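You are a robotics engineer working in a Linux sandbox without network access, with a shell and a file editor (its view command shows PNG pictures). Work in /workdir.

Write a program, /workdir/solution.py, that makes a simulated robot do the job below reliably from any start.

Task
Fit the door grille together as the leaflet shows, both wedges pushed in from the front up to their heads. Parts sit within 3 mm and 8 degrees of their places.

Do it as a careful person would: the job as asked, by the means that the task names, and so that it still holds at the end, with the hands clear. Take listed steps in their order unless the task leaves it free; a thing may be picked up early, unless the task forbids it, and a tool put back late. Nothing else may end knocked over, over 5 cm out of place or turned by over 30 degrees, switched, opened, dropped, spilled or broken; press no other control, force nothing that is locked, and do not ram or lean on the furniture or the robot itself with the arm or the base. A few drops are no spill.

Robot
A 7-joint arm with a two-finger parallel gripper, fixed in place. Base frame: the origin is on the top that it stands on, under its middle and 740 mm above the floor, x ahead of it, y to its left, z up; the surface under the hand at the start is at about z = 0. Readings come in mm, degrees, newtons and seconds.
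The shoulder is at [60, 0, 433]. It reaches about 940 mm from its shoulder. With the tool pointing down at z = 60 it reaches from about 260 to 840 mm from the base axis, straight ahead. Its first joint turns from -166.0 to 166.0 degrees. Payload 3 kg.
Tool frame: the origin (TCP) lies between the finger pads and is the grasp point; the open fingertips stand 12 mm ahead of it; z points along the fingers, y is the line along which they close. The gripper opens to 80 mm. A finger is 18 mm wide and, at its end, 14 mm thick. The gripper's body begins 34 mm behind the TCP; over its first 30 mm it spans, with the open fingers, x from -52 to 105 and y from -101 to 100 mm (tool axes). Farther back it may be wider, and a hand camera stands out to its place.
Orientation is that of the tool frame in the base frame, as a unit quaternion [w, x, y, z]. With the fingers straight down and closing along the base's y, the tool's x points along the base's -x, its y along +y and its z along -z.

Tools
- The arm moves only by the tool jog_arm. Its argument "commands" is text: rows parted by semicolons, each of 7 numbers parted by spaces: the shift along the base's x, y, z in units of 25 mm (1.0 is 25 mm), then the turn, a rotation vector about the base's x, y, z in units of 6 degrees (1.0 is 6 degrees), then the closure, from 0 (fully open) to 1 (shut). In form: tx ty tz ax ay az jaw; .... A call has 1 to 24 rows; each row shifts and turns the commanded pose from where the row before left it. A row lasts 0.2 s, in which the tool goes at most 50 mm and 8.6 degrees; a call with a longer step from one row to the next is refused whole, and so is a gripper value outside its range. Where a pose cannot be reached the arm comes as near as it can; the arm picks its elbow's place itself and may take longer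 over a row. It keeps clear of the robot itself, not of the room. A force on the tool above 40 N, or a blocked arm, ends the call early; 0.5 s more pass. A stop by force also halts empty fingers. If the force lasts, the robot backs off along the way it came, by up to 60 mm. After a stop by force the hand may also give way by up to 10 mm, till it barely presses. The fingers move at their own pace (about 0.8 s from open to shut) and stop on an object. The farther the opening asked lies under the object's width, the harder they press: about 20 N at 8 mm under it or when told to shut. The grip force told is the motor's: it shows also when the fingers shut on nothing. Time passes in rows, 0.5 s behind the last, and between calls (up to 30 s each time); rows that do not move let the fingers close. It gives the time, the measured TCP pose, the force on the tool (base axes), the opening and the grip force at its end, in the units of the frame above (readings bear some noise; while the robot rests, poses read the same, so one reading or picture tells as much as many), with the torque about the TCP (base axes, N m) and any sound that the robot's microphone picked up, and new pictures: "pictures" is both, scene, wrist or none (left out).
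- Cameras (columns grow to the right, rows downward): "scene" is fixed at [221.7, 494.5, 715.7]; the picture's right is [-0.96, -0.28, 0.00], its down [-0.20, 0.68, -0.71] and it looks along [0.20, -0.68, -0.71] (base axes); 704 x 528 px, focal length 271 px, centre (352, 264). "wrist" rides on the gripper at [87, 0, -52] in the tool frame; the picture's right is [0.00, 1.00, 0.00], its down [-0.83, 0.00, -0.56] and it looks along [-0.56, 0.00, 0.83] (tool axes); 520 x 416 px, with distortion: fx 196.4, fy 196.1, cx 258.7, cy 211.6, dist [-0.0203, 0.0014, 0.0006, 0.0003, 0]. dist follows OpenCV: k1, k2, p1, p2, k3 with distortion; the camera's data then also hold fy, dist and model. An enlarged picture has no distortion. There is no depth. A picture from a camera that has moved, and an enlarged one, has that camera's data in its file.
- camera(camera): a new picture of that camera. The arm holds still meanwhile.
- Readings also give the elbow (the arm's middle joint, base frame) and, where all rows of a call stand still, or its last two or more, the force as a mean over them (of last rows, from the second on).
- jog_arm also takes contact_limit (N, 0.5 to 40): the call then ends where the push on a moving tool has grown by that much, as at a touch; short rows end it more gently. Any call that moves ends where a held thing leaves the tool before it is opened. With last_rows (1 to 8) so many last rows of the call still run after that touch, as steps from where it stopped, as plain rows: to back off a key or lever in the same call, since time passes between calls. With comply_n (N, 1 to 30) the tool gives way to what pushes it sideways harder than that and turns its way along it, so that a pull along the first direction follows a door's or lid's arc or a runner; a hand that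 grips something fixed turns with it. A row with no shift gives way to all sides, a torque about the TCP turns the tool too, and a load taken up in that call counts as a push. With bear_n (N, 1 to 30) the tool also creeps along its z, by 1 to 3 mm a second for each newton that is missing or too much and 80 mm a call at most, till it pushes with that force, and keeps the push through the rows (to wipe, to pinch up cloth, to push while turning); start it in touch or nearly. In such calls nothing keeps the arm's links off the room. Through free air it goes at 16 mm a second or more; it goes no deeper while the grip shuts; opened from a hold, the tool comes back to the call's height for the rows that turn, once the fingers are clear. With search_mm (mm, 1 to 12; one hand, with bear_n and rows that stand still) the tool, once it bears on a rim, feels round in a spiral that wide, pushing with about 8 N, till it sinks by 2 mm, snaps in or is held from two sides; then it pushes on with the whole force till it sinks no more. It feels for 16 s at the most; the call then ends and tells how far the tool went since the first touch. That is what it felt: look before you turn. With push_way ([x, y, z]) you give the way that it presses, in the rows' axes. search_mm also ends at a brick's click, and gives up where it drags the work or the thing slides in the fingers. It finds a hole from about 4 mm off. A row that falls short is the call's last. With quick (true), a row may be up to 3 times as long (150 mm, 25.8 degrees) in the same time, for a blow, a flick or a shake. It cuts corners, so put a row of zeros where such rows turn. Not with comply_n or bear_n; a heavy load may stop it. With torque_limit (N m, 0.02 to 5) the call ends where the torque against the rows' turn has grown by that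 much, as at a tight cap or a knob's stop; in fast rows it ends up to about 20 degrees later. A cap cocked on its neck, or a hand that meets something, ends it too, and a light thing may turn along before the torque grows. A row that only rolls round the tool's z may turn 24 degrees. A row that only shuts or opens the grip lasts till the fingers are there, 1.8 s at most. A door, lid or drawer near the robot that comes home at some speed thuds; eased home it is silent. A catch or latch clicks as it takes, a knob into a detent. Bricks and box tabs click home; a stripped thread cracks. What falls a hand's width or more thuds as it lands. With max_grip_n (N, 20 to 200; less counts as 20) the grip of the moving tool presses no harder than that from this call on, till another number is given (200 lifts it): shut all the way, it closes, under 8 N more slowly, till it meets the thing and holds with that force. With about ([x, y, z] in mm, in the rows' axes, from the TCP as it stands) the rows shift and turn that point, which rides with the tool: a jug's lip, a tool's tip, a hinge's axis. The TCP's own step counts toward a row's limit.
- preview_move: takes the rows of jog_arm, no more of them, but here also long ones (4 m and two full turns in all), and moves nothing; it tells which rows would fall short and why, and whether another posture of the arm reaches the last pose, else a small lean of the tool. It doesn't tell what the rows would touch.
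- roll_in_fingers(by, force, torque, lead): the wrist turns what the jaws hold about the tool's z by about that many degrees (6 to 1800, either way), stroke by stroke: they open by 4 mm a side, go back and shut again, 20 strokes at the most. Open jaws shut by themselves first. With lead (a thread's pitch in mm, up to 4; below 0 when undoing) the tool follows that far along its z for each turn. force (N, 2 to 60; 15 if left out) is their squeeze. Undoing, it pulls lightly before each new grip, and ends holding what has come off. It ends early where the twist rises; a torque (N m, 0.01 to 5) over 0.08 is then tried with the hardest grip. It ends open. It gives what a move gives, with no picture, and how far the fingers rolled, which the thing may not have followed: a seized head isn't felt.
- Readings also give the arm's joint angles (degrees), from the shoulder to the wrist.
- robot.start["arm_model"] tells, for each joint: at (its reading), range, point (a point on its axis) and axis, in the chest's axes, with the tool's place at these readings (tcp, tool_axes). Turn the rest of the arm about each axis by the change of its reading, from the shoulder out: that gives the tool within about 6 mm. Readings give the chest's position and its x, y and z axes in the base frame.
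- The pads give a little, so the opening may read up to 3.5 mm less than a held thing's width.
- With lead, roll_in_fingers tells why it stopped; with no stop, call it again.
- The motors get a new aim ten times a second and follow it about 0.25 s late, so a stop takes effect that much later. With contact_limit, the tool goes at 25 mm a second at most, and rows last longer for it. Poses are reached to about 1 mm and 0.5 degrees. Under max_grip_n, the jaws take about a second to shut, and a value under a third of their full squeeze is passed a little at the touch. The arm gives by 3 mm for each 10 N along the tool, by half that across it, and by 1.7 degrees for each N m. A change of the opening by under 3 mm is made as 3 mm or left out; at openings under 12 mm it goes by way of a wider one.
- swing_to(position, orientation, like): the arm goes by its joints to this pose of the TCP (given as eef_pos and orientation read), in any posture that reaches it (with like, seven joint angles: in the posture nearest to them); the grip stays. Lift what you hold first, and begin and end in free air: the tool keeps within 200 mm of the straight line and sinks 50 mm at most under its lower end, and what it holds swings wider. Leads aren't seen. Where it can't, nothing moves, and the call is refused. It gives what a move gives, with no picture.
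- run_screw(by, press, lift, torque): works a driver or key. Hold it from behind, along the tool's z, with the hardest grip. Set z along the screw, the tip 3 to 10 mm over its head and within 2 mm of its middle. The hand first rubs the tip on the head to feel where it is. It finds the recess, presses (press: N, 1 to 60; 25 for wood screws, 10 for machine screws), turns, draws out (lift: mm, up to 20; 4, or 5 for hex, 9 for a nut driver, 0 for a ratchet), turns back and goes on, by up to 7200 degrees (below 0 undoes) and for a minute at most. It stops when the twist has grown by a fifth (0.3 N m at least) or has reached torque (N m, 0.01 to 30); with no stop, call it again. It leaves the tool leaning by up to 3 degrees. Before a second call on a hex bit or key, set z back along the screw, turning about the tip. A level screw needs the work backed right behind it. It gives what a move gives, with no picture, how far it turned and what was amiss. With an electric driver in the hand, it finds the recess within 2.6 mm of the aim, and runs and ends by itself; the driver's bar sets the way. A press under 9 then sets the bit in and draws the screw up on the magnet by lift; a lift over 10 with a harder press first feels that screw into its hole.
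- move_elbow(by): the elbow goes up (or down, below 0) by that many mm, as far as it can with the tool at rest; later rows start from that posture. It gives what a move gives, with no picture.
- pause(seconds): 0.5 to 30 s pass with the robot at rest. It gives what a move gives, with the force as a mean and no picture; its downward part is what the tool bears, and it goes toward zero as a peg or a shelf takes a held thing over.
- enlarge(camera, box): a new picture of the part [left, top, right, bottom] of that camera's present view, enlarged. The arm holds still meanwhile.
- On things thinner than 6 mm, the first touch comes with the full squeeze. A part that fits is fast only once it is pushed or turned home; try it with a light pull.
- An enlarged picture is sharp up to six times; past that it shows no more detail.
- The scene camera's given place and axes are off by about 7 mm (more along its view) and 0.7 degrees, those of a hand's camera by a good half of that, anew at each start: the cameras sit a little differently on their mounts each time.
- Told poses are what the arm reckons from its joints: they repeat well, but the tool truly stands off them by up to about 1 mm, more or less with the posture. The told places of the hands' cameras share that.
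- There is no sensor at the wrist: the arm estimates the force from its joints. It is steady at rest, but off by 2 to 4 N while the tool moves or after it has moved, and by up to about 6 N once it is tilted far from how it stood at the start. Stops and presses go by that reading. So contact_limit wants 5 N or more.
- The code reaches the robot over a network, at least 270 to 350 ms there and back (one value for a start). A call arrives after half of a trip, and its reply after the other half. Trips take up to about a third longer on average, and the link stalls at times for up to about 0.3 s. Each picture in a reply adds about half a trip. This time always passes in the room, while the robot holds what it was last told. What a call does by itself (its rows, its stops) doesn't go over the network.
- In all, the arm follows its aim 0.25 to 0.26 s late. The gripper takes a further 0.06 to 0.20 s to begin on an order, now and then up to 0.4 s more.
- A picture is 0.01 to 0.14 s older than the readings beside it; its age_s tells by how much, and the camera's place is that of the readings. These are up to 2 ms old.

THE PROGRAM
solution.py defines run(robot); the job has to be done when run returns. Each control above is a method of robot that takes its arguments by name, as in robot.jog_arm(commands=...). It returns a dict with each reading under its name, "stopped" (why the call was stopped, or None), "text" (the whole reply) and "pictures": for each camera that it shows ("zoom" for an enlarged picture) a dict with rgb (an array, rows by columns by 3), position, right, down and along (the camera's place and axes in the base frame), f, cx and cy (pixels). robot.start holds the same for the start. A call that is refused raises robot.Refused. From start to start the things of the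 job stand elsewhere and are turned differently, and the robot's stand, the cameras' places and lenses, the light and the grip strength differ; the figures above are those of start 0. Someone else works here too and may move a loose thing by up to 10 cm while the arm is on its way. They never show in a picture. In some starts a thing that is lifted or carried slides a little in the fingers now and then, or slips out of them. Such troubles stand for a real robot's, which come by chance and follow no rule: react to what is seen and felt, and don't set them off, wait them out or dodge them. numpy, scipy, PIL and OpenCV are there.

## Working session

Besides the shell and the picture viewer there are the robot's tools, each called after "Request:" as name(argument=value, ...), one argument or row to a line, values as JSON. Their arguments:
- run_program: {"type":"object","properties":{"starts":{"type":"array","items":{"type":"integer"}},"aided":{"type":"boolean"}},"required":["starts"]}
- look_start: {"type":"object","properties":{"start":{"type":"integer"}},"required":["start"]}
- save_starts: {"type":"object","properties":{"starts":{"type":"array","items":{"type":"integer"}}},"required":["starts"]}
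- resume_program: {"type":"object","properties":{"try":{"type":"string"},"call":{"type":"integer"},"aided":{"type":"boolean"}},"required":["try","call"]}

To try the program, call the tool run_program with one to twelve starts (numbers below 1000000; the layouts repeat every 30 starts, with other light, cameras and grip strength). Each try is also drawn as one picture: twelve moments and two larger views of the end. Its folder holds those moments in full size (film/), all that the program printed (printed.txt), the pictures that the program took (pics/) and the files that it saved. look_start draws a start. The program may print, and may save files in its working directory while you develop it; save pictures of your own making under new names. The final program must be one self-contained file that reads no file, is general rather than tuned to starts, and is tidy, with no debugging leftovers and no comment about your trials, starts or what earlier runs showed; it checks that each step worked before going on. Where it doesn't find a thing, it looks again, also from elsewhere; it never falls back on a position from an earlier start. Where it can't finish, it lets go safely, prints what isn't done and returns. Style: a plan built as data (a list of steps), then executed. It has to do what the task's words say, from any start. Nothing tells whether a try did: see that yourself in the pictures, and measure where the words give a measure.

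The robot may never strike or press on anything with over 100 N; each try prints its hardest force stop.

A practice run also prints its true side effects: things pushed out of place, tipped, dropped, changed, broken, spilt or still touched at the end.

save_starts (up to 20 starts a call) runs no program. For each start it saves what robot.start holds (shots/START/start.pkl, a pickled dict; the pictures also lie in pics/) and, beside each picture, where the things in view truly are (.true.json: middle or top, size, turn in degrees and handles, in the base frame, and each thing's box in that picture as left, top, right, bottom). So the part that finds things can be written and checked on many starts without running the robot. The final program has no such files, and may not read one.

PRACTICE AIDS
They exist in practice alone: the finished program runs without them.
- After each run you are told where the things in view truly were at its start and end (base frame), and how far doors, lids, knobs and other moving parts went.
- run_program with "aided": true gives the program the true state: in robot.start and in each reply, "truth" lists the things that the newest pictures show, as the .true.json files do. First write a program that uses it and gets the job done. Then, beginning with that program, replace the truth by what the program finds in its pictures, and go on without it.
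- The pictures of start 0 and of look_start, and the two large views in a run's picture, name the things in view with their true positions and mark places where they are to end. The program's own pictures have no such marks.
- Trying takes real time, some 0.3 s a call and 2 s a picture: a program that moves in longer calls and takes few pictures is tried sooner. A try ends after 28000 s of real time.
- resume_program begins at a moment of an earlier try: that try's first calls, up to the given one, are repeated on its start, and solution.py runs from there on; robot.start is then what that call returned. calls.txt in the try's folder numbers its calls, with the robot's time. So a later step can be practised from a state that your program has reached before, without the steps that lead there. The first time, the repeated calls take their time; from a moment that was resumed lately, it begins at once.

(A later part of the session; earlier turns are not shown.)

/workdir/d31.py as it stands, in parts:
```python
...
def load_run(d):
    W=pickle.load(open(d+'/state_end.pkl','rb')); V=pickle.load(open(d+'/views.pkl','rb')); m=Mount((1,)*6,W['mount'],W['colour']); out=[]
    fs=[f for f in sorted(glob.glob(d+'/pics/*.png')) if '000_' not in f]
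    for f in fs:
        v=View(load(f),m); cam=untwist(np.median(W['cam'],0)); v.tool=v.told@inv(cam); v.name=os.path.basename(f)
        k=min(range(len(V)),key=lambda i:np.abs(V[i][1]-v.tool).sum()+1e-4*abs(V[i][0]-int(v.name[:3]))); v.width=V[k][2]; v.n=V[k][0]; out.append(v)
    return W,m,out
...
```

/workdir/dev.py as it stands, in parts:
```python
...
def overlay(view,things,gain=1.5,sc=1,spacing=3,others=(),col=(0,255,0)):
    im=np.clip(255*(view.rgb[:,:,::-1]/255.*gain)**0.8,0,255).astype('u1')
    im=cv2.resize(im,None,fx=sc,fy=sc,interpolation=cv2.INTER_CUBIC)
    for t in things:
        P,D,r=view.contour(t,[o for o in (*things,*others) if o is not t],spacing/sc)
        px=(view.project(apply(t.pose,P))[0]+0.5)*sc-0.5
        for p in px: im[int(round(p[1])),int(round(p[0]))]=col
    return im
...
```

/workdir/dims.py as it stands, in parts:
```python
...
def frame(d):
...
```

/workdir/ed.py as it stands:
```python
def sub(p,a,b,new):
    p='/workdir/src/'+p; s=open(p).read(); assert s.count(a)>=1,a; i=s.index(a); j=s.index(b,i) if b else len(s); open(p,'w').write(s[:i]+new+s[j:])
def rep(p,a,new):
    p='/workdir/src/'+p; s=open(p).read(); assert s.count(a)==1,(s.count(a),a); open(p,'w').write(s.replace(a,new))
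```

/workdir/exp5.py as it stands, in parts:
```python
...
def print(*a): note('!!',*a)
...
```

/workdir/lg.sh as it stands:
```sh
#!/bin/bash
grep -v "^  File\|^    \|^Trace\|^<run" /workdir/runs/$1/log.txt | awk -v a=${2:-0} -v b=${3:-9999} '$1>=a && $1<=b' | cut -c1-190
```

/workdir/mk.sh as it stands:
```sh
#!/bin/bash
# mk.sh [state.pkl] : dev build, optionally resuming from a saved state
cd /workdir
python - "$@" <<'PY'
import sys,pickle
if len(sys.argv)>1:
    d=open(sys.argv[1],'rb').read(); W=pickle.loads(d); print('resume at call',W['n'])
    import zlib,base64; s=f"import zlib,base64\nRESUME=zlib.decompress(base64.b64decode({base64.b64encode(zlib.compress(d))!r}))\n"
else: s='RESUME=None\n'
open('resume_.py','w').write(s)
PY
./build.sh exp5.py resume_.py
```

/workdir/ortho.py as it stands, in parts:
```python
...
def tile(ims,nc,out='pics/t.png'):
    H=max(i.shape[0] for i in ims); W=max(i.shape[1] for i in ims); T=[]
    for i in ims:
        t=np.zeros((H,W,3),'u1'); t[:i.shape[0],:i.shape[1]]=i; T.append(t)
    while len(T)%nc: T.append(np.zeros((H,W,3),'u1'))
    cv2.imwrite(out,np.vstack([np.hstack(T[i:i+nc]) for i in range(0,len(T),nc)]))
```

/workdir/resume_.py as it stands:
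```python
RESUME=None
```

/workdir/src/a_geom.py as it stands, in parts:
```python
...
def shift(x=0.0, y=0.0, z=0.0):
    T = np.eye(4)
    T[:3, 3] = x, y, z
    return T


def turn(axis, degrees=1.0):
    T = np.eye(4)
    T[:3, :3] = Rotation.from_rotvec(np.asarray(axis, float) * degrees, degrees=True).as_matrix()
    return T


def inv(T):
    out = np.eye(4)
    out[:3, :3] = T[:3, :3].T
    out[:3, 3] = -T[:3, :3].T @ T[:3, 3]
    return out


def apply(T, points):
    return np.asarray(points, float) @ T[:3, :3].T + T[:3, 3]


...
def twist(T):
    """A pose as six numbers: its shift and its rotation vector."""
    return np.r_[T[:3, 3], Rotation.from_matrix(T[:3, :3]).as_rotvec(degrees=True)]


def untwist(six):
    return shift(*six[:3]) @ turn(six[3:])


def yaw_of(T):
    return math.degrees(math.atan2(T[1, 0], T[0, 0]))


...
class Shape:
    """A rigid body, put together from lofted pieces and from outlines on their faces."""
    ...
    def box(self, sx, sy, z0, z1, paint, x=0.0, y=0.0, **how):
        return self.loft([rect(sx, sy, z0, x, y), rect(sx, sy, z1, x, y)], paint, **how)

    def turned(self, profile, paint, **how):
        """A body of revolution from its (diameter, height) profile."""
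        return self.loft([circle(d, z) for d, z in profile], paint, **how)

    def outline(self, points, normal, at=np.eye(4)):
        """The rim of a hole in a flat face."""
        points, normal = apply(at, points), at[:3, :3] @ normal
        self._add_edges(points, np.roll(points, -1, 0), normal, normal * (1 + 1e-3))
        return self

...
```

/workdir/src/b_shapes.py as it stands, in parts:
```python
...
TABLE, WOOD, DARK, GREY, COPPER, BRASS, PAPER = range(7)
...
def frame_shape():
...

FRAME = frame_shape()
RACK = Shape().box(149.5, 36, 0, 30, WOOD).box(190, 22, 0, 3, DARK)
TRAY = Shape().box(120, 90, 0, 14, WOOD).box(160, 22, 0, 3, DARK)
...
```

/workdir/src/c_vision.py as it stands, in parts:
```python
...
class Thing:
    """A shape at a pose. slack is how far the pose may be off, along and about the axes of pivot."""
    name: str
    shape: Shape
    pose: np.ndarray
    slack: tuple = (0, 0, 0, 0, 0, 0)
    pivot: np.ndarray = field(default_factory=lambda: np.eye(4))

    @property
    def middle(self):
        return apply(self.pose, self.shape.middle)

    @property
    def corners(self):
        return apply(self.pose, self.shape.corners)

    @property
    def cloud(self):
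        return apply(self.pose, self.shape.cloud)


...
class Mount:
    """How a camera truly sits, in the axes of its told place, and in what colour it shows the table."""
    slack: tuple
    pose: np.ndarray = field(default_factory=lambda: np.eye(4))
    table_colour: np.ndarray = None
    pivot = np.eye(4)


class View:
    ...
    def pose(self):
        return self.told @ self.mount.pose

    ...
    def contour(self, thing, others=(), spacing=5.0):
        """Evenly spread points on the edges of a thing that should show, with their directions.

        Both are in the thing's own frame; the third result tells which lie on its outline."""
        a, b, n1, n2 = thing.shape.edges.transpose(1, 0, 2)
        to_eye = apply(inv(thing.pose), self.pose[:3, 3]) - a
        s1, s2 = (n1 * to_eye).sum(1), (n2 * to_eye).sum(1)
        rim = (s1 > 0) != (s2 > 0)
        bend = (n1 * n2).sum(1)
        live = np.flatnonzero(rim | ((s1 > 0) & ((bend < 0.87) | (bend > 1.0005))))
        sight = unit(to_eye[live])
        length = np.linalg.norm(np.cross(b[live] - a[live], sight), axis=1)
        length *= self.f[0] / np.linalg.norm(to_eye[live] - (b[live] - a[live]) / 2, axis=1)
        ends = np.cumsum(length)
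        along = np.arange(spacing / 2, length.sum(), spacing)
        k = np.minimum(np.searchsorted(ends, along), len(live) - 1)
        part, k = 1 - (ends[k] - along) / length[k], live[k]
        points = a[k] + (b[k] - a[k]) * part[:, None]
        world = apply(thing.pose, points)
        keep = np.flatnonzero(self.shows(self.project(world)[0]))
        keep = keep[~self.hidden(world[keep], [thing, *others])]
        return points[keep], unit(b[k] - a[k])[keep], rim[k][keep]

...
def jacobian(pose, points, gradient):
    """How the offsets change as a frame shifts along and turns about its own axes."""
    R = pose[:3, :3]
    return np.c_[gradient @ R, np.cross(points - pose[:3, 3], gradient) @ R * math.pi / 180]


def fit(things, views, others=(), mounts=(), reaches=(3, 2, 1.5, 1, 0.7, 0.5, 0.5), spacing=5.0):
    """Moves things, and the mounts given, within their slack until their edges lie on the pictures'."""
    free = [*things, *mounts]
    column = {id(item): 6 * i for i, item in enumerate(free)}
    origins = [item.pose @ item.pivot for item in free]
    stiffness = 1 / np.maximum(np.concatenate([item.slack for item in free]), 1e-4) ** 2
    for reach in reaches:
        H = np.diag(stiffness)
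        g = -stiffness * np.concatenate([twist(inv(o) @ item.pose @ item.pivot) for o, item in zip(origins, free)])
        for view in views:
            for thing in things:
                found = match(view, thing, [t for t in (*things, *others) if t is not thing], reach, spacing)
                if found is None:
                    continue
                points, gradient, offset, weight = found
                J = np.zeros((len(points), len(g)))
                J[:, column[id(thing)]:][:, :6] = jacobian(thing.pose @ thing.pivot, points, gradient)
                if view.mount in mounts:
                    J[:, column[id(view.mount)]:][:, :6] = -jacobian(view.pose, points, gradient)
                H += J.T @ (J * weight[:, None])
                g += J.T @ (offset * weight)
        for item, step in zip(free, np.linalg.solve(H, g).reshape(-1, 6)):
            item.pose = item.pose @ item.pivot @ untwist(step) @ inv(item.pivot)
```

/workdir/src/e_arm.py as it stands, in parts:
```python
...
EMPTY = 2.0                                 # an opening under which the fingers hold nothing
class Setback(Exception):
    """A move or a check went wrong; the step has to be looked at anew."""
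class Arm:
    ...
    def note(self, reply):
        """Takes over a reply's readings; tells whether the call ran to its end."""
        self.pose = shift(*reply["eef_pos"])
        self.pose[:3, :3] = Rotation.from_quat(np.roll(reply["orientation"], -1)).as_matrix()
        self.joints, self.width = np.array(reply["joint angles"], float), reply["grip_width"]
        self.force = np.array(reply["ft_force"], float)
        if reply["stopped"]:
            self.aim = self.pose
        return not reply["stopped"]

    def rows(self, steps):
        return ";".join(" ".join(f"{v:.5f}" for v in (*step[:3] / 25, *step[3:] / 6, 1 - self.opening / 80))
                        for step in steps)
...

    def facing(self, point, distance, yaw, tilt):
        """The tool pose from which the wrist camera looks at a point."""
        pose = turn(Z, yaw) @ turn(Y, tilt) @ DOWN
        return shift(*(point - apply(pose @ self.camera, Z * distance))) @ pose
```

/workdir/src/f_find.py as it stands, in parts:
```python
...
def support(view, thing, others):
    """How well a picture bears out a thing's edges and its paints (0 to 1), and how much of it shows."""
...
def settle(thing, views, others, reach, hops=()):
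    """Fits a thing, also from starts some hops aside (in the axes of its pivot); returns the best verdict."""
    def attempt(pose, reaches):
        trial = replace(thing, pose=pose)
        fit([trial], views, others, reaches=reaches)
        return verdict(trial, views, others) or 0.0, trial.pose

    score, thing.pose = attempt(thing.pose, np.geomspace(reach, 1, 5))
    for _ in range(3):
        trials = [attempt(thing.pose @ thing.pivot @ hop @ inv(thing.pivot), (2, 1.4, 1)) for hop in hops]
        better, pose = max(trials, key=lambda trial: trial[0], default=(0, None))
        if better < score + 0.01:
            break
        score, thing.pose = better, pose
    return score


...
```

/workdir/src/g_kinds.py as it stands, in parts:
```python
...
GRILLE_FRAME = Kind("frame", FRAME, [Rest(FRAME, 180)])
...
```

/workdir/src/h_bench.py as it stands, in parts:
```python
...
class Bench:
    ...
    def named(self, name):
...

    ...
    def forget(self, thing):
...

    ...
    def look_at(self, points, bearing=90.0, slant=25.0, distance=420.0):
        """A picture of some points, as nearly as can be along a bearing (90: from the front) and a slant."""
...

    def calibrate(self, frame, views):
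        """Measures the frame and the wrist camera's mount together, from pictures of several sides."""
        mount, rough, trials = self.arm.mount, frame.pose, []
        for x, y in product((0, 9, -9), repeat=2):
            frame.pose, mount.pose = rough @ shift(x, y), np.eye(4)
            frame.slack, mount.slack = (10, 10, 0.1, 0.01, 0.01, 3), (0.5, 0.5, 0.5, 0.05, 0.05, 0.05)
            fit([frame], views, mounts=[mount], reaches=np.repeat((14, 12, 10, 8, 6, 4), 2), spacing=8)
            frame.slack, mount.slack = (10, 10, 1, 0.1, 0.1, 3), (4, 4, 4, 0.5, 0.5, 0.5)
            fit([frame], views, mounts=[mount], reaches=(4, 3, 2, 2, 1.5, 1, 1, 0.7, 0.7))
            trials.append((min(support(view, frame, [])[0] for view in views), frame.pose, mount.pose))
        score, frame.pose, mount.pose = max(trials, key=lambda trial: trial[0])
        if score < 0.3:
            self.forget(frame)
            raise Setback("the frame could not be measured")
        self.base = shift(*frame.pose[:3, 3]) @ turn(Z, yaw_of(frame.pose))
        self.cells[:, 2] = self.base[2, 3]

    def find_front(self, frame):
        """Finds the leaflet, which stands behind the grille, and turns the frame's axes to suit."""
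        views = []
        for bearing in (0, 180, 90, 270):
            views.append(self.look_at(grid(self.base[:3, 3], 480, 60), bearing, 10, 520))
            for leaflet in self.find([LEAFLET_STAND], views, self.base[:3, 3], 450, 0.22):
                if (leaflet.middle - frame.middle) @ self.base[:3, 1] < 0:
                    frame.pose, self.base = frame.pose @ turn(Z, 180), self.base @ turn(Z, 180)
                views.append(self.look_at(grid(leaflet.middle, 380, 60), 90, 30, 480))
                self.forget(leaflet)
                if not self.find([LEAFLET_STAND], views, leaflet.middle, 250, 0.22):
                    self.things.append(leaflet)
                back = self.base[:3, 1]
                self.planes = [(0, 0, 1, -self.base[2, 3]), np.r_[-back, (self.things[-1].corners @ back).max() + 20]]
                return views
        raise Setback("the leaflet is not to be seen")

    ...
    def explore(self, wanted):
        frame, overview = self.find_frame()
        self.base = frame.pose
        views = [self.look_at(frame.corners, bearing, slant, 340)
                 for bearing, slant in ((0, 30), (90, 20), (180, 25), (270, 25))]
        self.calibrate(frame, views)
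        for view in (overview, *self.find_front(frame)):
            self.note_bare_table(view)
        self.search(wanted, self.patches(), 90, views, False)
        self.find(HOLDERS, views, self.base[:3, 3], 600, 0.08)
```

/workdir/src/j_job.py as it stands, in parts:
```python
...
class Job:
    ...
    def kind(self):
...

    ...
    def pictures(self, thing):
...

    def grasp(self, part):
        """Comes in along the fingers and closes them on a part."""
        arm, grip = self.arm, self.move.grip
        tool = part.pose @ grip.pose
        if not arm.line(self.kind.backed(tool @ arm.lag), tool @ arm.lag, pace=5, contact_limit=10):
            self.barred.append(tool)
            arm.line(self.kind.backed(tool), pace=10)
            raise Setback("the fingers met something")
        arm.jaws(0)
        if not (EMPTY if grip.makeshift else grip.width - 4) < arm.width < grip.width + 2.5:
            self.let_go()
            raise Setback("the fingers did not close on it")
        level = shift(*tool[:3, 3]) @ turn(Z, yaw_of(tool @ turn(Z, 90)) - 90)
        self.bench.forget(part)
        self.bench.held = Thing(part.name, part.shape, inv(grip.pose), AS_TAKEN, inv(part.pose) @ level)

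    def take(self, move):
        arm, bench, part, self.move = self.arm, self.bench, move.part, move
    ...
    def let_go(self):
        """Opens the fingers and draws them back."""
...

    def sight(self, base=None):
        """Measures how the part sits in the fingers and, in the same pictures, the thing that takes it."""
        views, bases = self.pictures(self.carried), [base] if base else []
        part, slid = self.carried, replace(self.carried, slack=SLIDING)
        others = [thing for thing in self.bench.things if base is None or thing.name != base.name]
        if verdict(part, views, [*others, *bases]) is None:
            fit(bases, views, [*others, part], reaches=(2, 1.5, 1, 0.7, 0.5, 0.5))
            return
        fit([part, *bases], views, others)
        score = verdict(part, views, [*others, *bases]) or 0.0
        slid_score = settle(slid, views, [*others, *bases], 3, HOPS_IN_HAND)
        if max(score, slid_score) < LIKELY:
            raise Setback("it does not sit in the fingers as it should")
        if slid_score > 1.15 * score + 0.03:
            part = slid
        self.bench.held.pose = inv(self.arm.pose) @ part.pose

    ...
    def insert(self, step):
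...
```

View /workdir/pics/t.png

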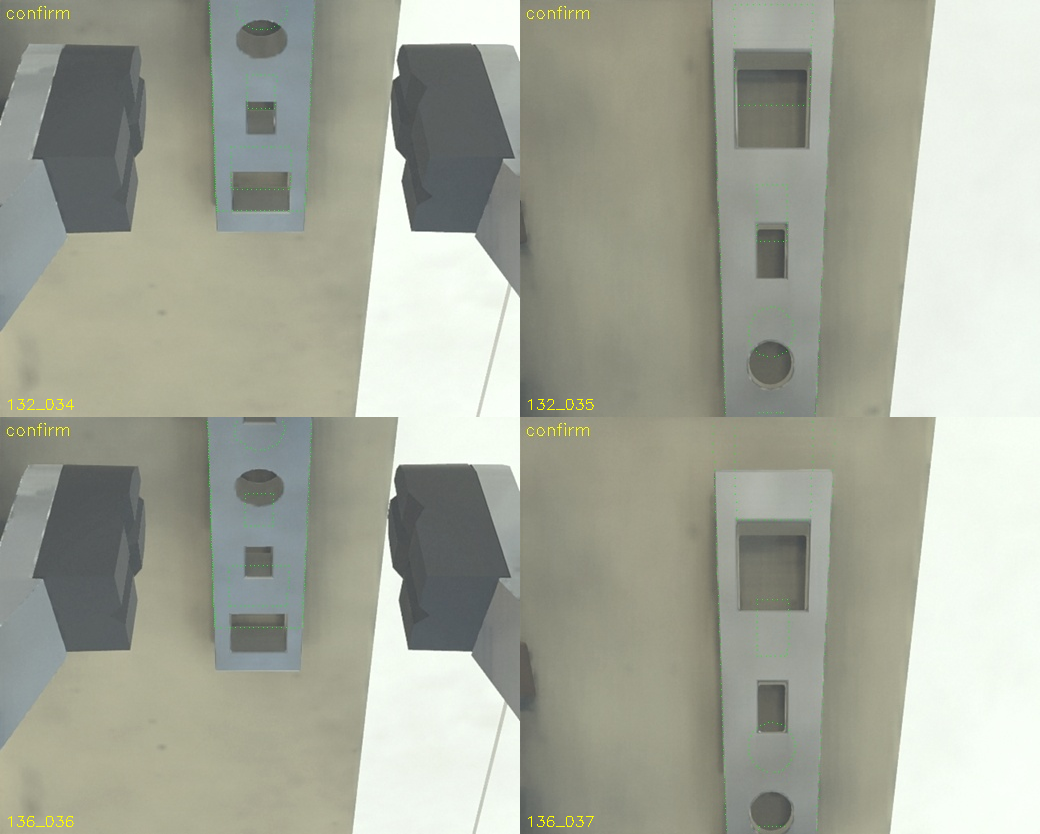

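```bash
cd /workdir && export OMP_NUM_THREADS=1 OPENBLAS_NUM_THREADS=1 && cat > /tmp/e.py <<'EOF'
import sys; sys.path.insert(0,'/workdir')
from ed import *
rep('c_vision.py','''        Both are in the thing's own frame; the third result tells which lie on its outline."""''','''        Both are in the thing's own frame; the third result tells which lie on its outline or round a hole."""''')
rep('c_vision.py','''        rim = (s1 > 0) != (s2 > 0)
        bend = (n1 * n2).sum(1)
        live = np.flatnonzero(rim | ((s1 > 0) & ((bend < 0.87) | (bend > 1.0005))))
''','''        bend = (n1 * n2).sum(1)
        rim = ((s1 > 0) != (s2 > 0)) | ((s1 > 0) & (bend > 1.0005))
        live = np.flatnonzero(rim | ((s1 > 0) & (bend < 0.87)))
''')
rep('c_vision.py','''    table_colour: np.ndarray = None
    pivot = np.eye(4)
''','''    pivot: np.ndarray = field(default_factory=lambda: np.eye(4))
    table_colour: np.ndarray = None
''')
rep('c_vision.py',"-jacobian(view.pose, points, gradient)","-jacobian(view.pose @ view.mount.pivot, points, gradient)")
rep('b_shapes.py','''FRAME = frame_shape()
''','''def pads_shape():
    """The edges of the open finger tips that show best from the wrist, in the tool frame."""
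    shape = Shape()
    for side in (-1, 1):
        shape.box(10, 6, -3, 7, DARK, y=side * 45, edged=False)
        for edge in (((8.75, 43, 9.67), (8.75, 51, 9.67)), ((8.75, 49.43, 8), (8.75, 49.43, -4)),
                     ((-8.75, 42, -5.5), (-8.75, 47, -5.5))):
            shape.outline(np.multiply(edge, (1, side, 1)), X)
    return shape


FRAME = frame_shape()
PADS = pads_shape()
''')
rep('e_arm.py','''    def facing(self''','''    def pad_views(self):
        """Pictures of the open finger tips, with the camera placed in the tool frame."""
        views = [self.view(apply(self.pose, corners * (2, 1, 2))) for corners, _ in PADS.pieces]
        for view in views:
            view.told, view.hand = self.camera, []
        return views

    def facing(self''')
rep('f_find.py',"        if better < score + 0.01:","        if better < 1.04 * score + 0.01:")
sub('h_bench.py','    def calibrate(self','    def find_front','''    def calibrate(self, frame, views, pad_views):
        """Measures the frame and the wrist camera's mount together, from pictures of several sides.

        The finger tips then tell where the camera sits, and the frame how it is turned."""
        mount, rough, trials = self.arm.mount, frame.pose, []
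        for x, y in product((0, 9, -9), repeat=2):
            frame.pose, mount.pose = rough @ shift(x, y), np.eye(4)
            frame.slack, mount.slack = (10, 10, 0.1, 0.01, 0.01, 3), (0.5, 0.5, 0.5, 0.05, 0.05, 0.05)
            fit([frame], views, mounts=[mount], reaches=np.repeat((14, 12, 10, 8, 6, 4), 2), spacing=8)
            frame.slack, mount.slack = (10, 10, 1, 0.1, 0.1, 3), (4, 4, 4, 0.5, 0.5, 0.5)
            fit([frame], views, mounts=[mount], reaches=(4, 3, 2, 2, 1.5, 1, 1, 0.7, 0.7))
            trials.append((min(support(view, frame, [])[0] for view in views), frame.pose, mount.pose))
        score, frame.pose, mount.pose = max(trials, key=lambda trial: trial[0])
        if score < 0.3:
            self.forget(frame)
            raise Setback("the frame could not be measured")
        mount.pivot, mount.slack = inv(self.arm.camera @ mount.pose), (1, 1, 1, 0, 0, 0)
        fit([Thing("pads", PADS, np.eye(4))], pad_views, mounts=[mount], reaches=(2.5, 2, 1.5, 1, 0.7, 0.5, 0.5))
        mount.slack = (0, 0, 0, 0.3, 0.3, 0.3)
        fit([frame], views, mounts=[mount], reaches=(3, 2, 1.5, 1.5, 1, 1, 1))
        self.base = shift(*frame.pose[:3, 3]) @ turn(Z, yaw_of(frame.pose))
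        self.cells[:, 2] = self.base[2, 3]

''')
rep('h_bench.py','''        views = [self.look_at(frame.corners, bearing, slant, 340)
                 for bearing, slant in ((0, 30), (90, 20), (180, 25), (270, 25))]
        self.calibrate(frame, views)
''','''        views, pad_views = [], []
        for bearing, slant in ((0, 30), (90, 20), (180, 25), (270, 25)):
            views.append(self.look_at(frame.corners, bearing, slant, 340))
            pad_views += self.arm.pad_views()
        self.calibrate(frame, views, pad_views)
''')
EOF
python /tmp/e.py && grep -n "Mount(" *.py src/*.py | head -20
```

```text
cal1.py:5:    M=Mount((4,4,4,.5,.5,.5)); vs=views_of(s,M); T=truth(s); F=T[0]; F.slack=(2,2,1,.1,.1,.3)
cal2.py:5:    M=Mount((4,4,4,.5,.5,.5),res[s][0]); vs=views_of(s,M)
col.py:5:    M=Mount((4,4,4,.5,.5,.5),res[s][0]); vs=views_of(s,M)[:-3]; T=truth(s); D=res[s][1]@inv(T[0].pose)
d1.py:2:M=Mount((4,4,4,.5,.5,.5))
d2.py:3:M=Mount((1,1,1,.05,.05,.05),Mp)
d2.py:19:S=Mount((7,7,7,.7,.7,.7))
d24.py:7:        v=View(st['pictures']['scene'],Mount((1,)*6)); im=overlay(v,[Thing('s',STAND,np.eye(4))]+[t for t in G if t.name=='brass wedge'],sc=2,spacing=8)
d26.py:5:    v=View(st['pictures']['scene'],Mount((1,)*6))
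d28.py:4:    st=pickle.load(open(f'shots/{s}/start.pkl','rb')); v=View(st['pictures']['scene'],Mount((1,)*6))
d3.py:4:M=Mount((4,4,4,.5,.5,.5),Mp)
d30.py:8:    st=pickle.load(open(f'shots/{s}/start.pkl','rb')); v=View(st['pictures']['wrist'],Mount((1,)*6))
d31.py:4:    W=pickle.load(open(d+'/state_end.pkl','rb')); V=pickle.load(open(d+'/views.pkl','rb')); m=Mount((1,)*6,W['mount'],W['colour']); out=[]
d4.py:4:    M=Mount((4,4,4,.5,.5,.5),GT[s][0]); vs=views_of(s,M); v=vs[0]
solution.py:652:        self.mount = Mount((4, 4, 4, 0.5, 0.5, 0.5))
sv.py:4:    log,W=pickle.load(open(d+'/log.pkl','rb')); M=Mount((4,4,4,.5,.5,.5),W['mount'],W['colour']); vs=[]
src/e_arm.py:19:        self.mount = Mount((4, 4, 4, 0.5, 0.5, 0.5))
```

```bash
cd /workdir && export OMP_NUM_THREADS=1 OPENBLAS_NUM_THREADS=1 && cat > /tmp/e.py <<'EOF'
import sys; sys.path.insert(0,'/workdir')
from ed import *
rep('c_vision.py','''    pivot: np.ndarray = field(default_factory=lambda: np.eye(4))
    table_colour: np.ndarray = None
''','''    table_colour: np.ndarray = None
    pivot: np.ndarray = field(default_factory=lambda: np.eye(4))
''')
rep('e_arm.py','''        if reply["stopped"]:
            self.aim = self.pose
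        return not reply["stopped"]
''','''        if reply["stopped"]:
            self.aim = self.pose
            if "left the tool" in reply["stopped"]:
                raise Setback("it has left the fingers")
        return not reply["stopped"]
''')
rep('j_job.py','''        views, bases = self.pictures(self.carried), [base] if base else []
''','''        if self.arm.width < EMPTY:
            raise Setback("it has left the fingers")
        views, bases = self.pictures(self.carried), [base] if base else []
''')
rep('j_job.py','''        self.let_go()
        self.fitted[step] = Thing(step.kind.name, step.kind.shape, goal)
        bench.things.append(self.fitted[step])
''','''        self.let_go()
        self.fitted[step] = Thing(step.kind.name, step.kind.shape, goal)
        bench.things.append(self.fitted[step])
        correction = base.pose @ in_base @ inv(goal)
        for thing in (*bench.named(GRILLE_FRAME.name), *self.fitted.values()):
            thing.pose = correction @ thing.pose
''')
EOF
python /tmp/e.py && ./mk.sh
```

```text
1833 solution.py
```

Request:
run_program(
  starts=[0],
  aided=true,
)

```text
start 0: the program ran to its end; ended at 777 s after 380 calls; force stops 0; side effects: none; picture: runs/024_start0/film.png
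truly, at the start (base frame, mm): twisted picket middle [815.0, 10.0, 95.0], turned 180.0 degrees; ball finial middle [476.0, -41.0, 21.0], turned 157.0 degrees; beaded picket middle [705.0, 10.0, 95.0], turned -180.0 degrees; bud finial middle [239.0, 275.0, 22.0], turned -32.0 degrees; twisted picket middle [760.0, 10.0, 95.0], turned 180.0 degrees; ball finial middle [270.0, 67.0, 21.0], turned 71.0 degrees; copper ring middle [790.0, 170.0, 29.0], turned 180.0 degrees; copper ring middle [790.0, 110.0, 29.0], turned 180.0 degrees; copper ring middle [710.0, 170.0, 29.0], turned 180.0 degrees; copper ring middle [710.0, 110.0, 29.0], turned 180.0 degrees; slotted rail middle [449.0, 153.0, 16.0], turned 179.0 degrees; cap rail middle [470.0, 207.0, 16.0], turned 180.0 degrees; brass wedge middle [301.0, 255.0, 10.0], turned 179.0 degrees; brass wedge middle [190.0, 153.0, 10.0], turned -168.0 degrees; leaflet middle [570.0, -242.0, 133.0], turned 179.0 degrees
truly, at the end (base frame, mm): twisted picket middle [420.0, 45.0, 99.0], turned 180.0 degrees; ball finial middle [521.0, 44.0, 190.0], turned 158.0 degrees; beaded picket middle [471.0, 45.0, 99.0], turned -179.0 degrees; bud finial middle [472.0, 45.0, 191.0], turned -32.0 degrees; twisted picket middle [520.0, 45.0, 99.0], turned -178.0 degrees; ball finial middle [420.0, 45.0, 190.0], turned 11.0 degrees; copper ring middle [545.0, 45.0, 137.0], turned -180.0 degrees; copper ring middle [446.0, 45.0, 137.0], turned -180.0 degrees; copper ring middle [396.0, 46.0, 137.0], turned 180.0 degrees; copper ring middle [496.0, 45.0, 137.0], turned -180.0 degrees; slotted rail middle [471.0, 45.0, 118.0], turned 180.0 degrees; cap rail middle [471.0, 45.0, 165.0], turned 180.0 degrees; brass wedge middle [572.0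, 44.0, 179.0], turned 180.0 degrees; brass wedge middle [368.0, 44.0, 179.0], turned 180.0 degrees; leaflet middle [570.0, -242.0, 133.0], turned 179.0 degrees
0 setbacks 14 fitted; t 776.2 cpu 130
```

```bash
cd /workdir; ./lg.sh 024_start0 | grep -v stop: | cut -c1-150
```

```text
38 95s  confirm twisted picket True 0.53 [0.1 -0.1 0 -0.3 -0.3 0] TRUE [-2.0 -0.4 0.9] tilt 0/0
40 97s  confirm copper ring True 0.63 [-0.5 2.0 0 -0.7 -0.4 -8.5] TRUE [-1.4 -0.5 0.7] tilt 0/1
42 101s  confirm brass wedge True 0.64 [0.9 1.3 0 0 0 0.5] TRUE [0.1 0 1.4] tilt 0/0
44 104s  confirm ball finial True 0.46 [0 0.5 0 0 0 0] TRUE [-0.4 -1.0 0.8] tilt 0/0
44 104s STEP left twisted picket
44 104s TAKE slotted rail [451 154 15] cost 6.6 tilt 0  to [471 286]
49 127s  confirm slotted rail True 0.69 [0.9 0.9 0 0 -0.2 -0.1] TRUE [-0.7 0 0.9] tilt 0/0
53 135s  width 24.0
58 141s  sight 0.75 free 0.75 [0.1 1.9 0.5] hand [0.1 -0.2 1.9 0.5] TRUE [-0.9 -0.8 -0.6] tilt 0/0
63 149s  confirm slotted rail True 0.68 [0.6 -0.4 0 0 -0.2 0] TRUE [0.3 -0.7 0.9] tilt 0/0
63 149s TAKE twisted picket [761 11 94] cost 0.8 tilt 0 
68 159s  confirm twisted picket True 0.55 [-0.1 0.2 0 0 0.4 0] TRUE [-0.8 -0.6 0.9] tilt 0/0
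72 168s  width 9.7
78 177s  sight 0.47 free 0.50 [-0.7 1.0 0.1] hand [0 -0.2 0 0.2] base [0 0.3 0.1] TRUE [0.2 -0.1 1.5] tilt 0/0
82 184s  sight 0.39 free 0.39 [-0.3 0.3 -0.1] hand [0.1 -0.1 0 0.2] base [-0.5 0.6 0.2] TRUE [-0.3 -0.6 0.6] tilt 0/0
83 190s  pressed [-0.2 0.1 -0.3 -0.1 0.3 0.3] F [-0.2 0.1 2.5]
87 193s  look_over 1.1 0.44 TRUE [-1.5 -0.5 0.8] tilt 0/0
87 193s STEP right twisted picket
87 193s TAKE twisted picket [817 10 94] cost 0.8 tilt 0 
90 200s  confirm twisted picket True 0.52 [0.5 0 0 0.3 0.6 0] TRUE [-0.7 -0.9 0.9] tilt 0/0
94 210s  width 9.8
100 219s  sight 0.44 free 0.48 [-1.3 1.6 -0.5] hand [0 0 0 -0.2] base [0.4 -0.6 -0.1] TRUE [-0.3 -0.4 1.6] tilt 1/0
104 226s  sight 0.41 free 0.42 [-1.4 1.3 -0.4] hand [0 -0.1 0 -0.2] base [0.6 0.1 -0.2] TRUE [0 0.1 1.3] tilt 1/0
105 232s  pressed [-0.6 0.5 -0.5 0.4 0.3 -0.3] F [0.5 0.1 3.1]
109 236s  look_over 1.1 0.44 TRUE [-0.9 -0.3 1.0] tilt 0/0
109 236s STEP beaded picket
109 236s TAKE beaded picket [706 11 94] cost 0.9 tilt 0 
113 244s  confirm beaded picket True 0.58 [0 0.2 0 0 0.2 0] TRUE [-1.0 -0.9 0.9] tilt 0/0
117 253s  width 9.8
123 262s  sight 0.60 free 0.63 [-1.5 2.2 -0.7] hand [0.4 -0.1 0 -0.3] base [-0.2 -0.5 0.2] TRUE [-0.6 -0.8 0.2] tilt 1/0
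127 269s  sight 0.62 free 0.64 [-1.9 2.2 -0.5] hand [0.4 -0.2 0 -0.2] base [-0.3 -0.6 0.3] TRUE [-0.2 -1.1 1.3] tilt 0/0
128 275s  pressed [0.3 1.0 0.3 0.5 -0.1 -0.2] F [0.1 0 2.6]
132 279s  look_over 2.2 0.43 TRUE [-1.1 -0.9 0.9] tilt 0/0
132 279s STEP slotted rail
132 279s TAKE slotted rail [471 287 3.0] cost 2.8 tilt 10 
138 292s  confirm slotted rail True 0.59 [-0.2 -0.3 0.1 0 0.8 0] TRUE [0.1 -1.0 0.8] tilt 0/0
142 300s  width 23.9
148 307s  sight 0.41 free 0.47 [0.4 1.1 0.7] hand [1.2 0 0 0] base [0 0 0] TRUE [-1.8 -0.5 1.2] tilt 1/0
152 311s  sight 0.40 free 0.48 [-0.9 1.0 0.6] hand [1.3 0 0 0.1] base [0 0 0] TRUE [-1.5 -0.7 1.3] tilt 1/0
154 320s  pressed [0 0 35 -0.2 0.5 -0.2] F [4.6 -0.7 1.5]
158 324s  look_over None 0.00 TRUE [-1.1 -0.8 0.7] tilt 0/0
160 328s  look_over 0.1 0.54 TRUE [-1.1 -0.8 0.7] tilt 0/0
160 328s STEP copper ring 1
160 328s TAKE copper ring [791 171 28] cost 10.5 tilt 6 
163 337s  confirm copper ring True 0.74 [-0.4 1.1 0 1.1 -0.3 -0.2] TRUE [-1.8 -0.5 0.7] tilt 0/0
167 345s  width 7.7
171 350s  sight 0.54 free 0.56 [-1.5 1.9 0.6] hand [0 0 0 0] base [0.3 0 -0.1] TRUE [-2.0 -0.8 0.7] tilt 1/0
174 356s  sight 0.00 free 0.56 - hand [0 0 0 0] base [0.4 0 -0.3] TRUE [-2.6 -0.7 0.8] tilt 1/0
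175 360s  pressed [-0.7 0.1 -0.7 0 0.1 0.1] F [-0.1 -0.8 9.1]
178 364s  look_over None 0.00 TRUE [-1.6 -0.7 0.3] tilt 0/0
180 368s  look_over 0.1 0.65 TRUE [-1.6 -0.7 0.3] tilt 0/0
180 368s STEP copper ring 2
180 368s TAKE copper ring [711 111 28] cost 9.2 tilt 0 
183 380s  confirm copper ring True 0.73 [0.7 0.8 0 0.2 0.1 0.2] TRUE [-0.1 -0.7 0.7] tilt 0/0
187 389s  width 7.8
191 395s  sight 0.72 free 0.74 [-2.0 0.8 -1.5] hand [0 -0.1 0 0] base [0.1 0 -0.1] TRUE [0.2 -0.6 1.0] tilt 0/0
194 401s  sight 0.00 free 0.74 - hand [0 -0.1 0 0] base [-0.4 0.1 0] TRUE [-0.9 -0.7 0.9] tilt 0/0
195 404s  pressed [1.0 -0.2 -0.3 0.3 0.2 0.1] F [0.1 -0.5 3.5]
198 408s  look_over None 0.00 TRUE [-1.1 -0.7 0.4] tilt 0/0
200 416s  look_over 0.3 0.72 TRUE [-1.1 -0.7 0.4] tilt 0/0
200 416s STEP copper ring 3
200 416s TAKE copper ring [791 111 28] cost 9.2 tilt 1 
202 427s  confirm copper ring True 0.66 [0.9 1.1 0 0.9 -0.2 0.7] TRUE [-0.2 -0.7 0.7] tilt 0/0
206 434s  width 7.8
210 441s  sight 0.70 free 0.69 [-2.4 1.3 -1.0] hand [0 -0.1 0 0] base [0.2 0.1 -0.1] TRUE [-0.7 -0.2 1.1] tilt 2/0
213 446s  sight 0.00 free 0.69 - hand [0 -0.1 0 0] base [-0.7 0.2 -0.2] TRUE [-0.6 -0.9 0.9] tilt 1/0
214 450s  pressed [0.9 -0.1 -0.7 -0.1 0.3 0.2] F [0.4 -0.5 3.2]
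217 453s  look_over None 0.00 TRUE [-0.8 -0.6 0.5] tilt 0/0
219 461s  look_over 0.3 0.74 TRUE [-0.8 -0.6 0.5] tilt 0/0
219 461s STEP copper ring 4
219 461s TAKE copper ring [711 170 28] cost 10.5 tilt 7 
221 472s  confirm copper ring True 0.73 [1.2 0 0 0.9 0.1 -0.1] TRUE [-0.1 -0.8 0.7] tilt 0/0
225 480s  width 7.8
229 485s  sight 0.53 free 0.62 [-2.2 2.1 -0.1] hand [0.1 -0.1 0 0] base [0.3 0 0.1] TRUE [0.1 0.1 0.8] tilt 0/0
232 491s  sight 0.00 free 0.62 - hand [0.1 -0.1 0 0] base [-0.1 0 0.1] TRUE [-0.2 -0.6 1.0] tilt 1/0
233 495s  pressed [1.4 -0.1 -0.5 -0.3 -0.5 0.4] F [0 0 2.9]
236 498s  look_over None 0.00 TRUE [-0.9 0.3 0.6] tilt 0/0
238 506s  look_over 0.1 0.66 TRUE [-0.9 0.3 0.6] tilt 0/0
238 506s STEP cap rail
238 506s TAKE cap rail [471 209 15] cost 0.0 tilt 0 
243 519s  confirm cap rail True 0.59 [1.3 1.2 0 0 -0.1 -0.1] TRUE [0.4 -0.4 0.9] tilt 0/0
247 527s  width 28.0
253 535s  sight 0.69 free 0.69 [-0.3 2.2 0.4] hand [-0.3 0 2.2 0.4] base [0 0 0] TRUE [-1.4 0 -0.4] tilt 1/0
257 539s  sight 0.70 free 0.70 [0 0 0.1] hand [-0.3 0 2.2 0.6] base [0 0 0] TRUE [-0.5 0 -0.1] tilt 0/0
258 547s  pressed [0.9 0.2 0.1 0 0 -0.2] F [0.2 0.5 -0.2]
262 550s  look_over -0.4 0.69 TRUE [-0.8 -0.5 -0.3] tilt 0/0
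262 550s STEP left wedge
262 550s TAKE brass wedge [301 256 9.0] cost 2.2 tilt 15 
266 560s  confirm brass wedge True 0.59 [-0.1 0.5 0 0 0 0] TRUE [-0.5 -0.7 1.4] tilt 0/0
270 567s  width 11.6
275 573s  sight 0.39 free 0.39 [0.3 -0.6 -1.1] hand [-0.3 -0.1 0 -0.1] base [1.1 -0.4 0] TRUE [-0.9 -0.2 0.6] tilt 0/0
278 577s  sight 0.37 free 0.38 [0.1 0.3 -2.3] hand [-0.1 -0.1 0 -0.2] base [1.0 -0.4 -0.1] TRUE [-0.9 -0.8 1.1] tilt 0/0
279 583s  pressed [0.2 -1.4 -1.1 -0.2 -0.1 0.3] F [-0.1 2.4 0.5]
282 586s  look_over 0.2 0.74 TRUE [-0.8 -0.1 -0.1] tilt 0/0
282 586s STEP right wedge
282 586s TAKE brass wedge [190 153 9.0] cost 14.2 tilt 40 makeshift to [651 266]
287 602s  confirm brass wedge True 0.63 [-0.8 0 0 0 0.1 0] TRUE [-0.6 -0.2 1.4] tilt 0/0
291 608s  width 49.1
298 621s  confirm brass wedge True 0.75 [1.5 1.1 0 0.1 -0.1 -0.6] TRUE [-0.7 -1.1 1.4] tilt 0/0
298 621s TAKE brass wedge [653 265 9.0] cost 1.6 tilt 15 
303 632s  confirm brass wedge True 0.75 [0.8 0.1 0 0 -0.1 0.4] TRUE [-1.0 -0.4 1.4] tilt 0/0
307 638s  width 11.6
312 646s  sight 0.38 free 0.40 [0.7 -0.6 -0.9] hand [0 0 0 0] base [0 0.5 0.1] TRUE [-0.6 0 0.9] tilt 0/0
315 650s  sight 0.37 free 0.37 [0.3 0.2 -1.9] hand [0.4 -0.1 0 -0.1] base [0.2 0.6 0.1] TRUE [-0.9 -1.1 0.4] tilt 0/0
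316 656s  pressed [0.4 -1.0 -0.8 -0.1 -0.1 -0.1] F [-1.5 2.3 2.2]
319 659s  look_over 0.6 0.69 TRUE [-0.6 -0.1 0.4] tilt 0/0
319 659s STEP left ball finial
319 659s TAKE ball finial [477 -40 20] cost 1.7 tilt 12 
324 673s  confirm ball finial True 0.37 [1.7 -1.2 0 0.1 0.1 0] TRUE [0.6 -1.8 0.8] tilt 0/0
328 680s  width 18.6
333 688s  sight 0.38 free 0.38 [-1.2 1.6 -1.7] hand [-1.2 -0.1 1.6 -1.7] base [-0.5 0.3 0] TRUE [-0.6 -1.1 -0.6] tilt 0/1
336 691s  sight 0.31 free 0.31 [-0.7 0.4 -0.9] hand [-1.3 -0.1 1.6 -1.7] base [-0.3 -0.1 0.2] TRUE [0 -1.5 -0.3] tilt 2/0
337 696s  pressed [-0.3 -0.5 -0.4 0.1 0 0.2] F [0.3 -1.3 3.0]
340 699s  look_over None 0.24 TRUE [0.1 -1.5 -0.6] tilt 0/0
342 706s  look_over 0.7 0.21 TRUE [0.1 -1.5 -0.6] tilt 0/0
342 706s STEP right ball finial
342 706s TAKE ball finial [270 68 20] cost 4.5 tilt 32 
345 715s  confirm ball finial True 0.53 [0 0.2 0 0.1 0 0] TRUE [-0.4 -0.9 0.8] tilt 0/0
349 722s  width 18.4
354 732s  sight 0.34 free 0.36 [-0.7 2.7 -0.8] hand [0.3 0 0 0] base [-0.1 -0.4 0.1] TRUE [-1.2 -1.2 0.9] tilt 0/0
357 735s  sight 0.33 free 0.35 [-1.0 2.6 -0.8] hand [0.3 0 0 -0.1] base [-0.1 -0.4 0.1] TRUE [-1.2 -0.4 1.1] tilt 0/0
358 740s  pressed [0.1 0.6 -1.2 0.1 0.1 -0.1] F [-1.5 -0.6 10]
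361 743s  look_over 1.1 0.43 TRUE [-1.0 -0.6 -0.4] tilt 0/0
361 743s STEP bud finial
361 743s TAKE bud finial [240 276 21] cost 0.3 tilt 0 
364 750s  confirm bud finial True 0.57 [0.8 0.5 0 -0.1 0 0] TRUE [-0.1 -0.9 0.9] tilt 0/0
368 757s  width 18.8
373 764s  sight 0.51 free 0.59 [0.1 1.6 -3.0] hand [1.8 0 0 0.2] base [0 0.6 0] TRUE [1.6 0 1.1] tilt 0/0
376 768s  sight 0.47 free 0.53 [-1.7 1.6 -1.7] hand [2.1 0 0 0.4] base [0 0.6 0] TRUE [1.9 0.3 1.4] tilt 0/0
377 772s  pressed [1.5 -0.4 -1.9 0 -0.1 0] F [-2.8 0.3 7.5]
380 776s  look_over -0.7 0.30 TRUE [1.0 -0.1 -0.3] tilt 0/0
```

View /workdir/runs/024_start0/film.png

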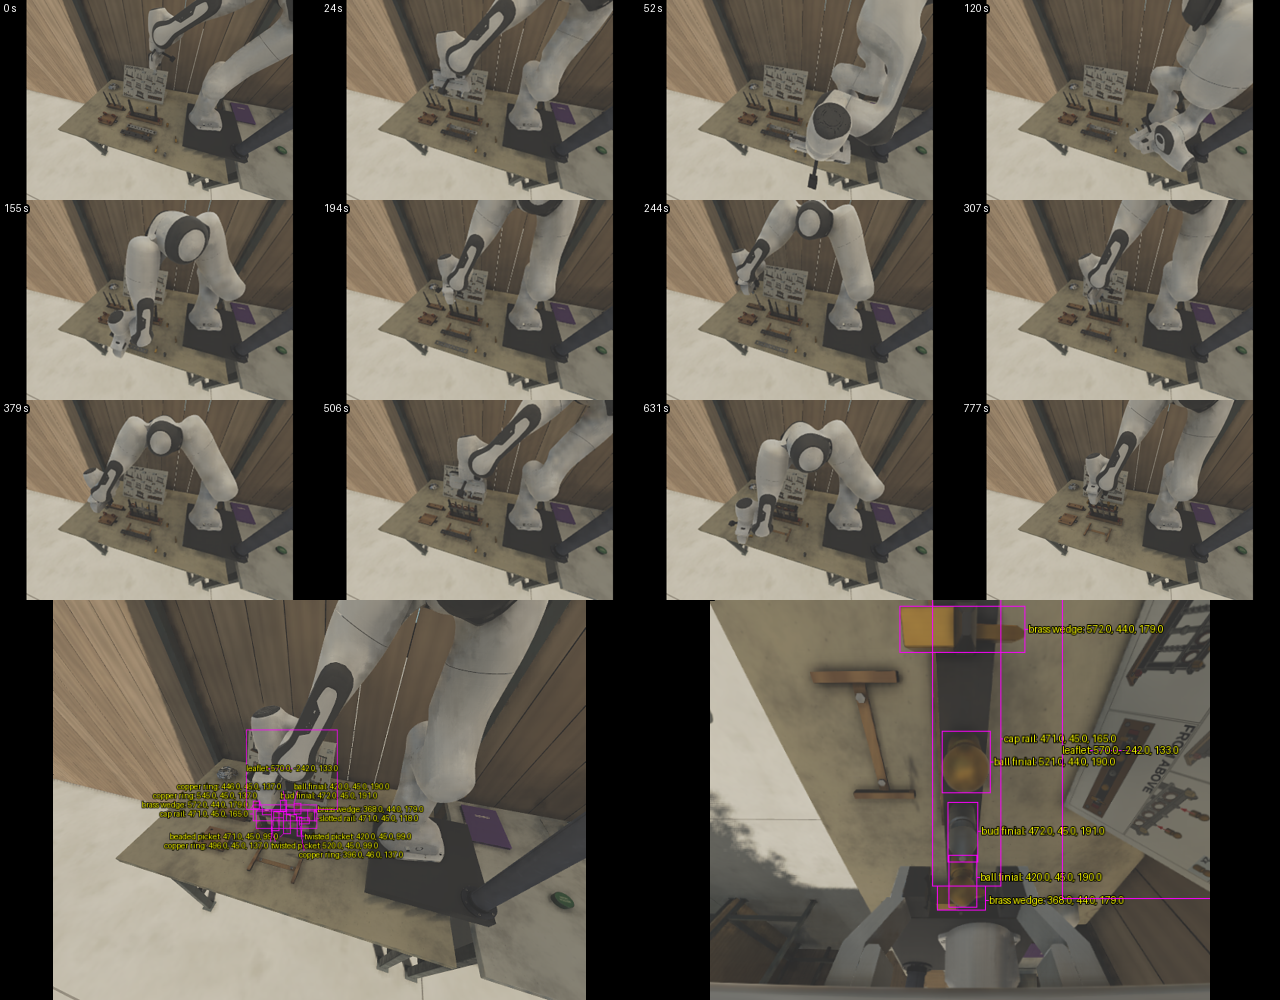

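```bash
cd /workdir && export OMP_NUM_THREADS=1 OPENBLAS_NUM_THREADS=1 && cat d32.py | head -50; cat > d33.py <<'EOF'
from d31 import *
W,m,views=load_run(sys.argv[1]); cam=untwist(np.median(W['cam'],0)); print(twist(m.pose), twist(cam))
ims=[]
for v in views[:14]:
    print(v.name,v.f[0].round())
    if v.f[0]>700 and int(v.name[:3])<25:
        v.told=cam; ims.append(overlay(v,[Thing('p',PADS,np.eye(4))],spacing=5))
tile(ims[:4],2)
EOF
python d33.py runs/024_start0
```

```text
from d31 import *
def segs(w,p):
    y0,zt=p; P=[];D=[];K=[]; zb=-5.5
    for k in (1,-1):
        for j,(a,b) in enumerate((((8.75,3,zt),(8.75,11,zt)),((8.75,y0,8),(8.75,y0,zb+1.5)),((-8.75,2,zb),(-8.75,7,zb)))):
            a,b=(np.array([q[0],k*(w/2+q[1]),q[2]]) for q in (a,b)); P+=list(np.linspace(a,b,8)); D+=[unit(b-a)]*8; K+=[j]*8
    return np.array(P),np.array(D),np.array(K)
for d in ('runs/023_start0','runs/022_start10','runs/021_start10'):
    try: W,m,views=load_run(d)
    except Exception as e: print(d,e); continue
    M0=m.pose; x=np.r_[0,-1,-.5,9.4,9.7]
    def setm(x): m.pose=M0@shift(*x[:3])
    for reach in (2,1.5,1,.7,.5,.5,.5,.5):
        setm(x); obs=[]
        for v in views:
            P,D,K=segs(v.width/1,x[3:]); px,nr=v.across(apply(v.tool,P),D@v.tool[:3,:3].T); ok=v.shows(px)
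            if ok.sum()<20: continue
            s=v.f[0]/100; off,st=v.nearest_edges(px[ok],nr[ok],max(reach*s,1.5)); obs.append((v,ok,px[ok]+nr[ok]*off[:,None],nr[ok],st,s,K[ok]))
        def res(x):
            setm(x); return np.concatenate([((v.project(apply(v.tool,segs(v.width,x[3:])[0][ok]))[0]-t)*n).sum(1)/s*st for v,ok,t,n,st,s,_ in obs])
        x=least_squares(res,x,loss='cauchy',f_scale=reach/3).x; r=res(x); K=np.concatenate([o[6] for o in obs])
    print(d,twist(M0),x,len(obs),[round(float(np.median(abs(r[K==j]))),2) for j in range(3)],sorted({round(o[0].width) for o in obs}))
[-2.26 -0.75  4.52 -0.   -0.11  0.05] [ 86.37  -0.12 -52.13 -26.84 -26.78  87.  ]
002_wrist.png 196.0
005_zoom.png 396.0
006_zoom.png 1016.0
007_zoom.png 1024.0
009_zoom.png 554.0
011_zoom.png 1016.0
012_zoom.png 1024.0
014_zoom.png 395.0
015_zoom.png 1016.0
017_zoom.png 1024.0
020_zoom.png 554.0
021_zoom.png 1016.0
022_zoom.png 1024.0
025_wrist.png 196.0
```

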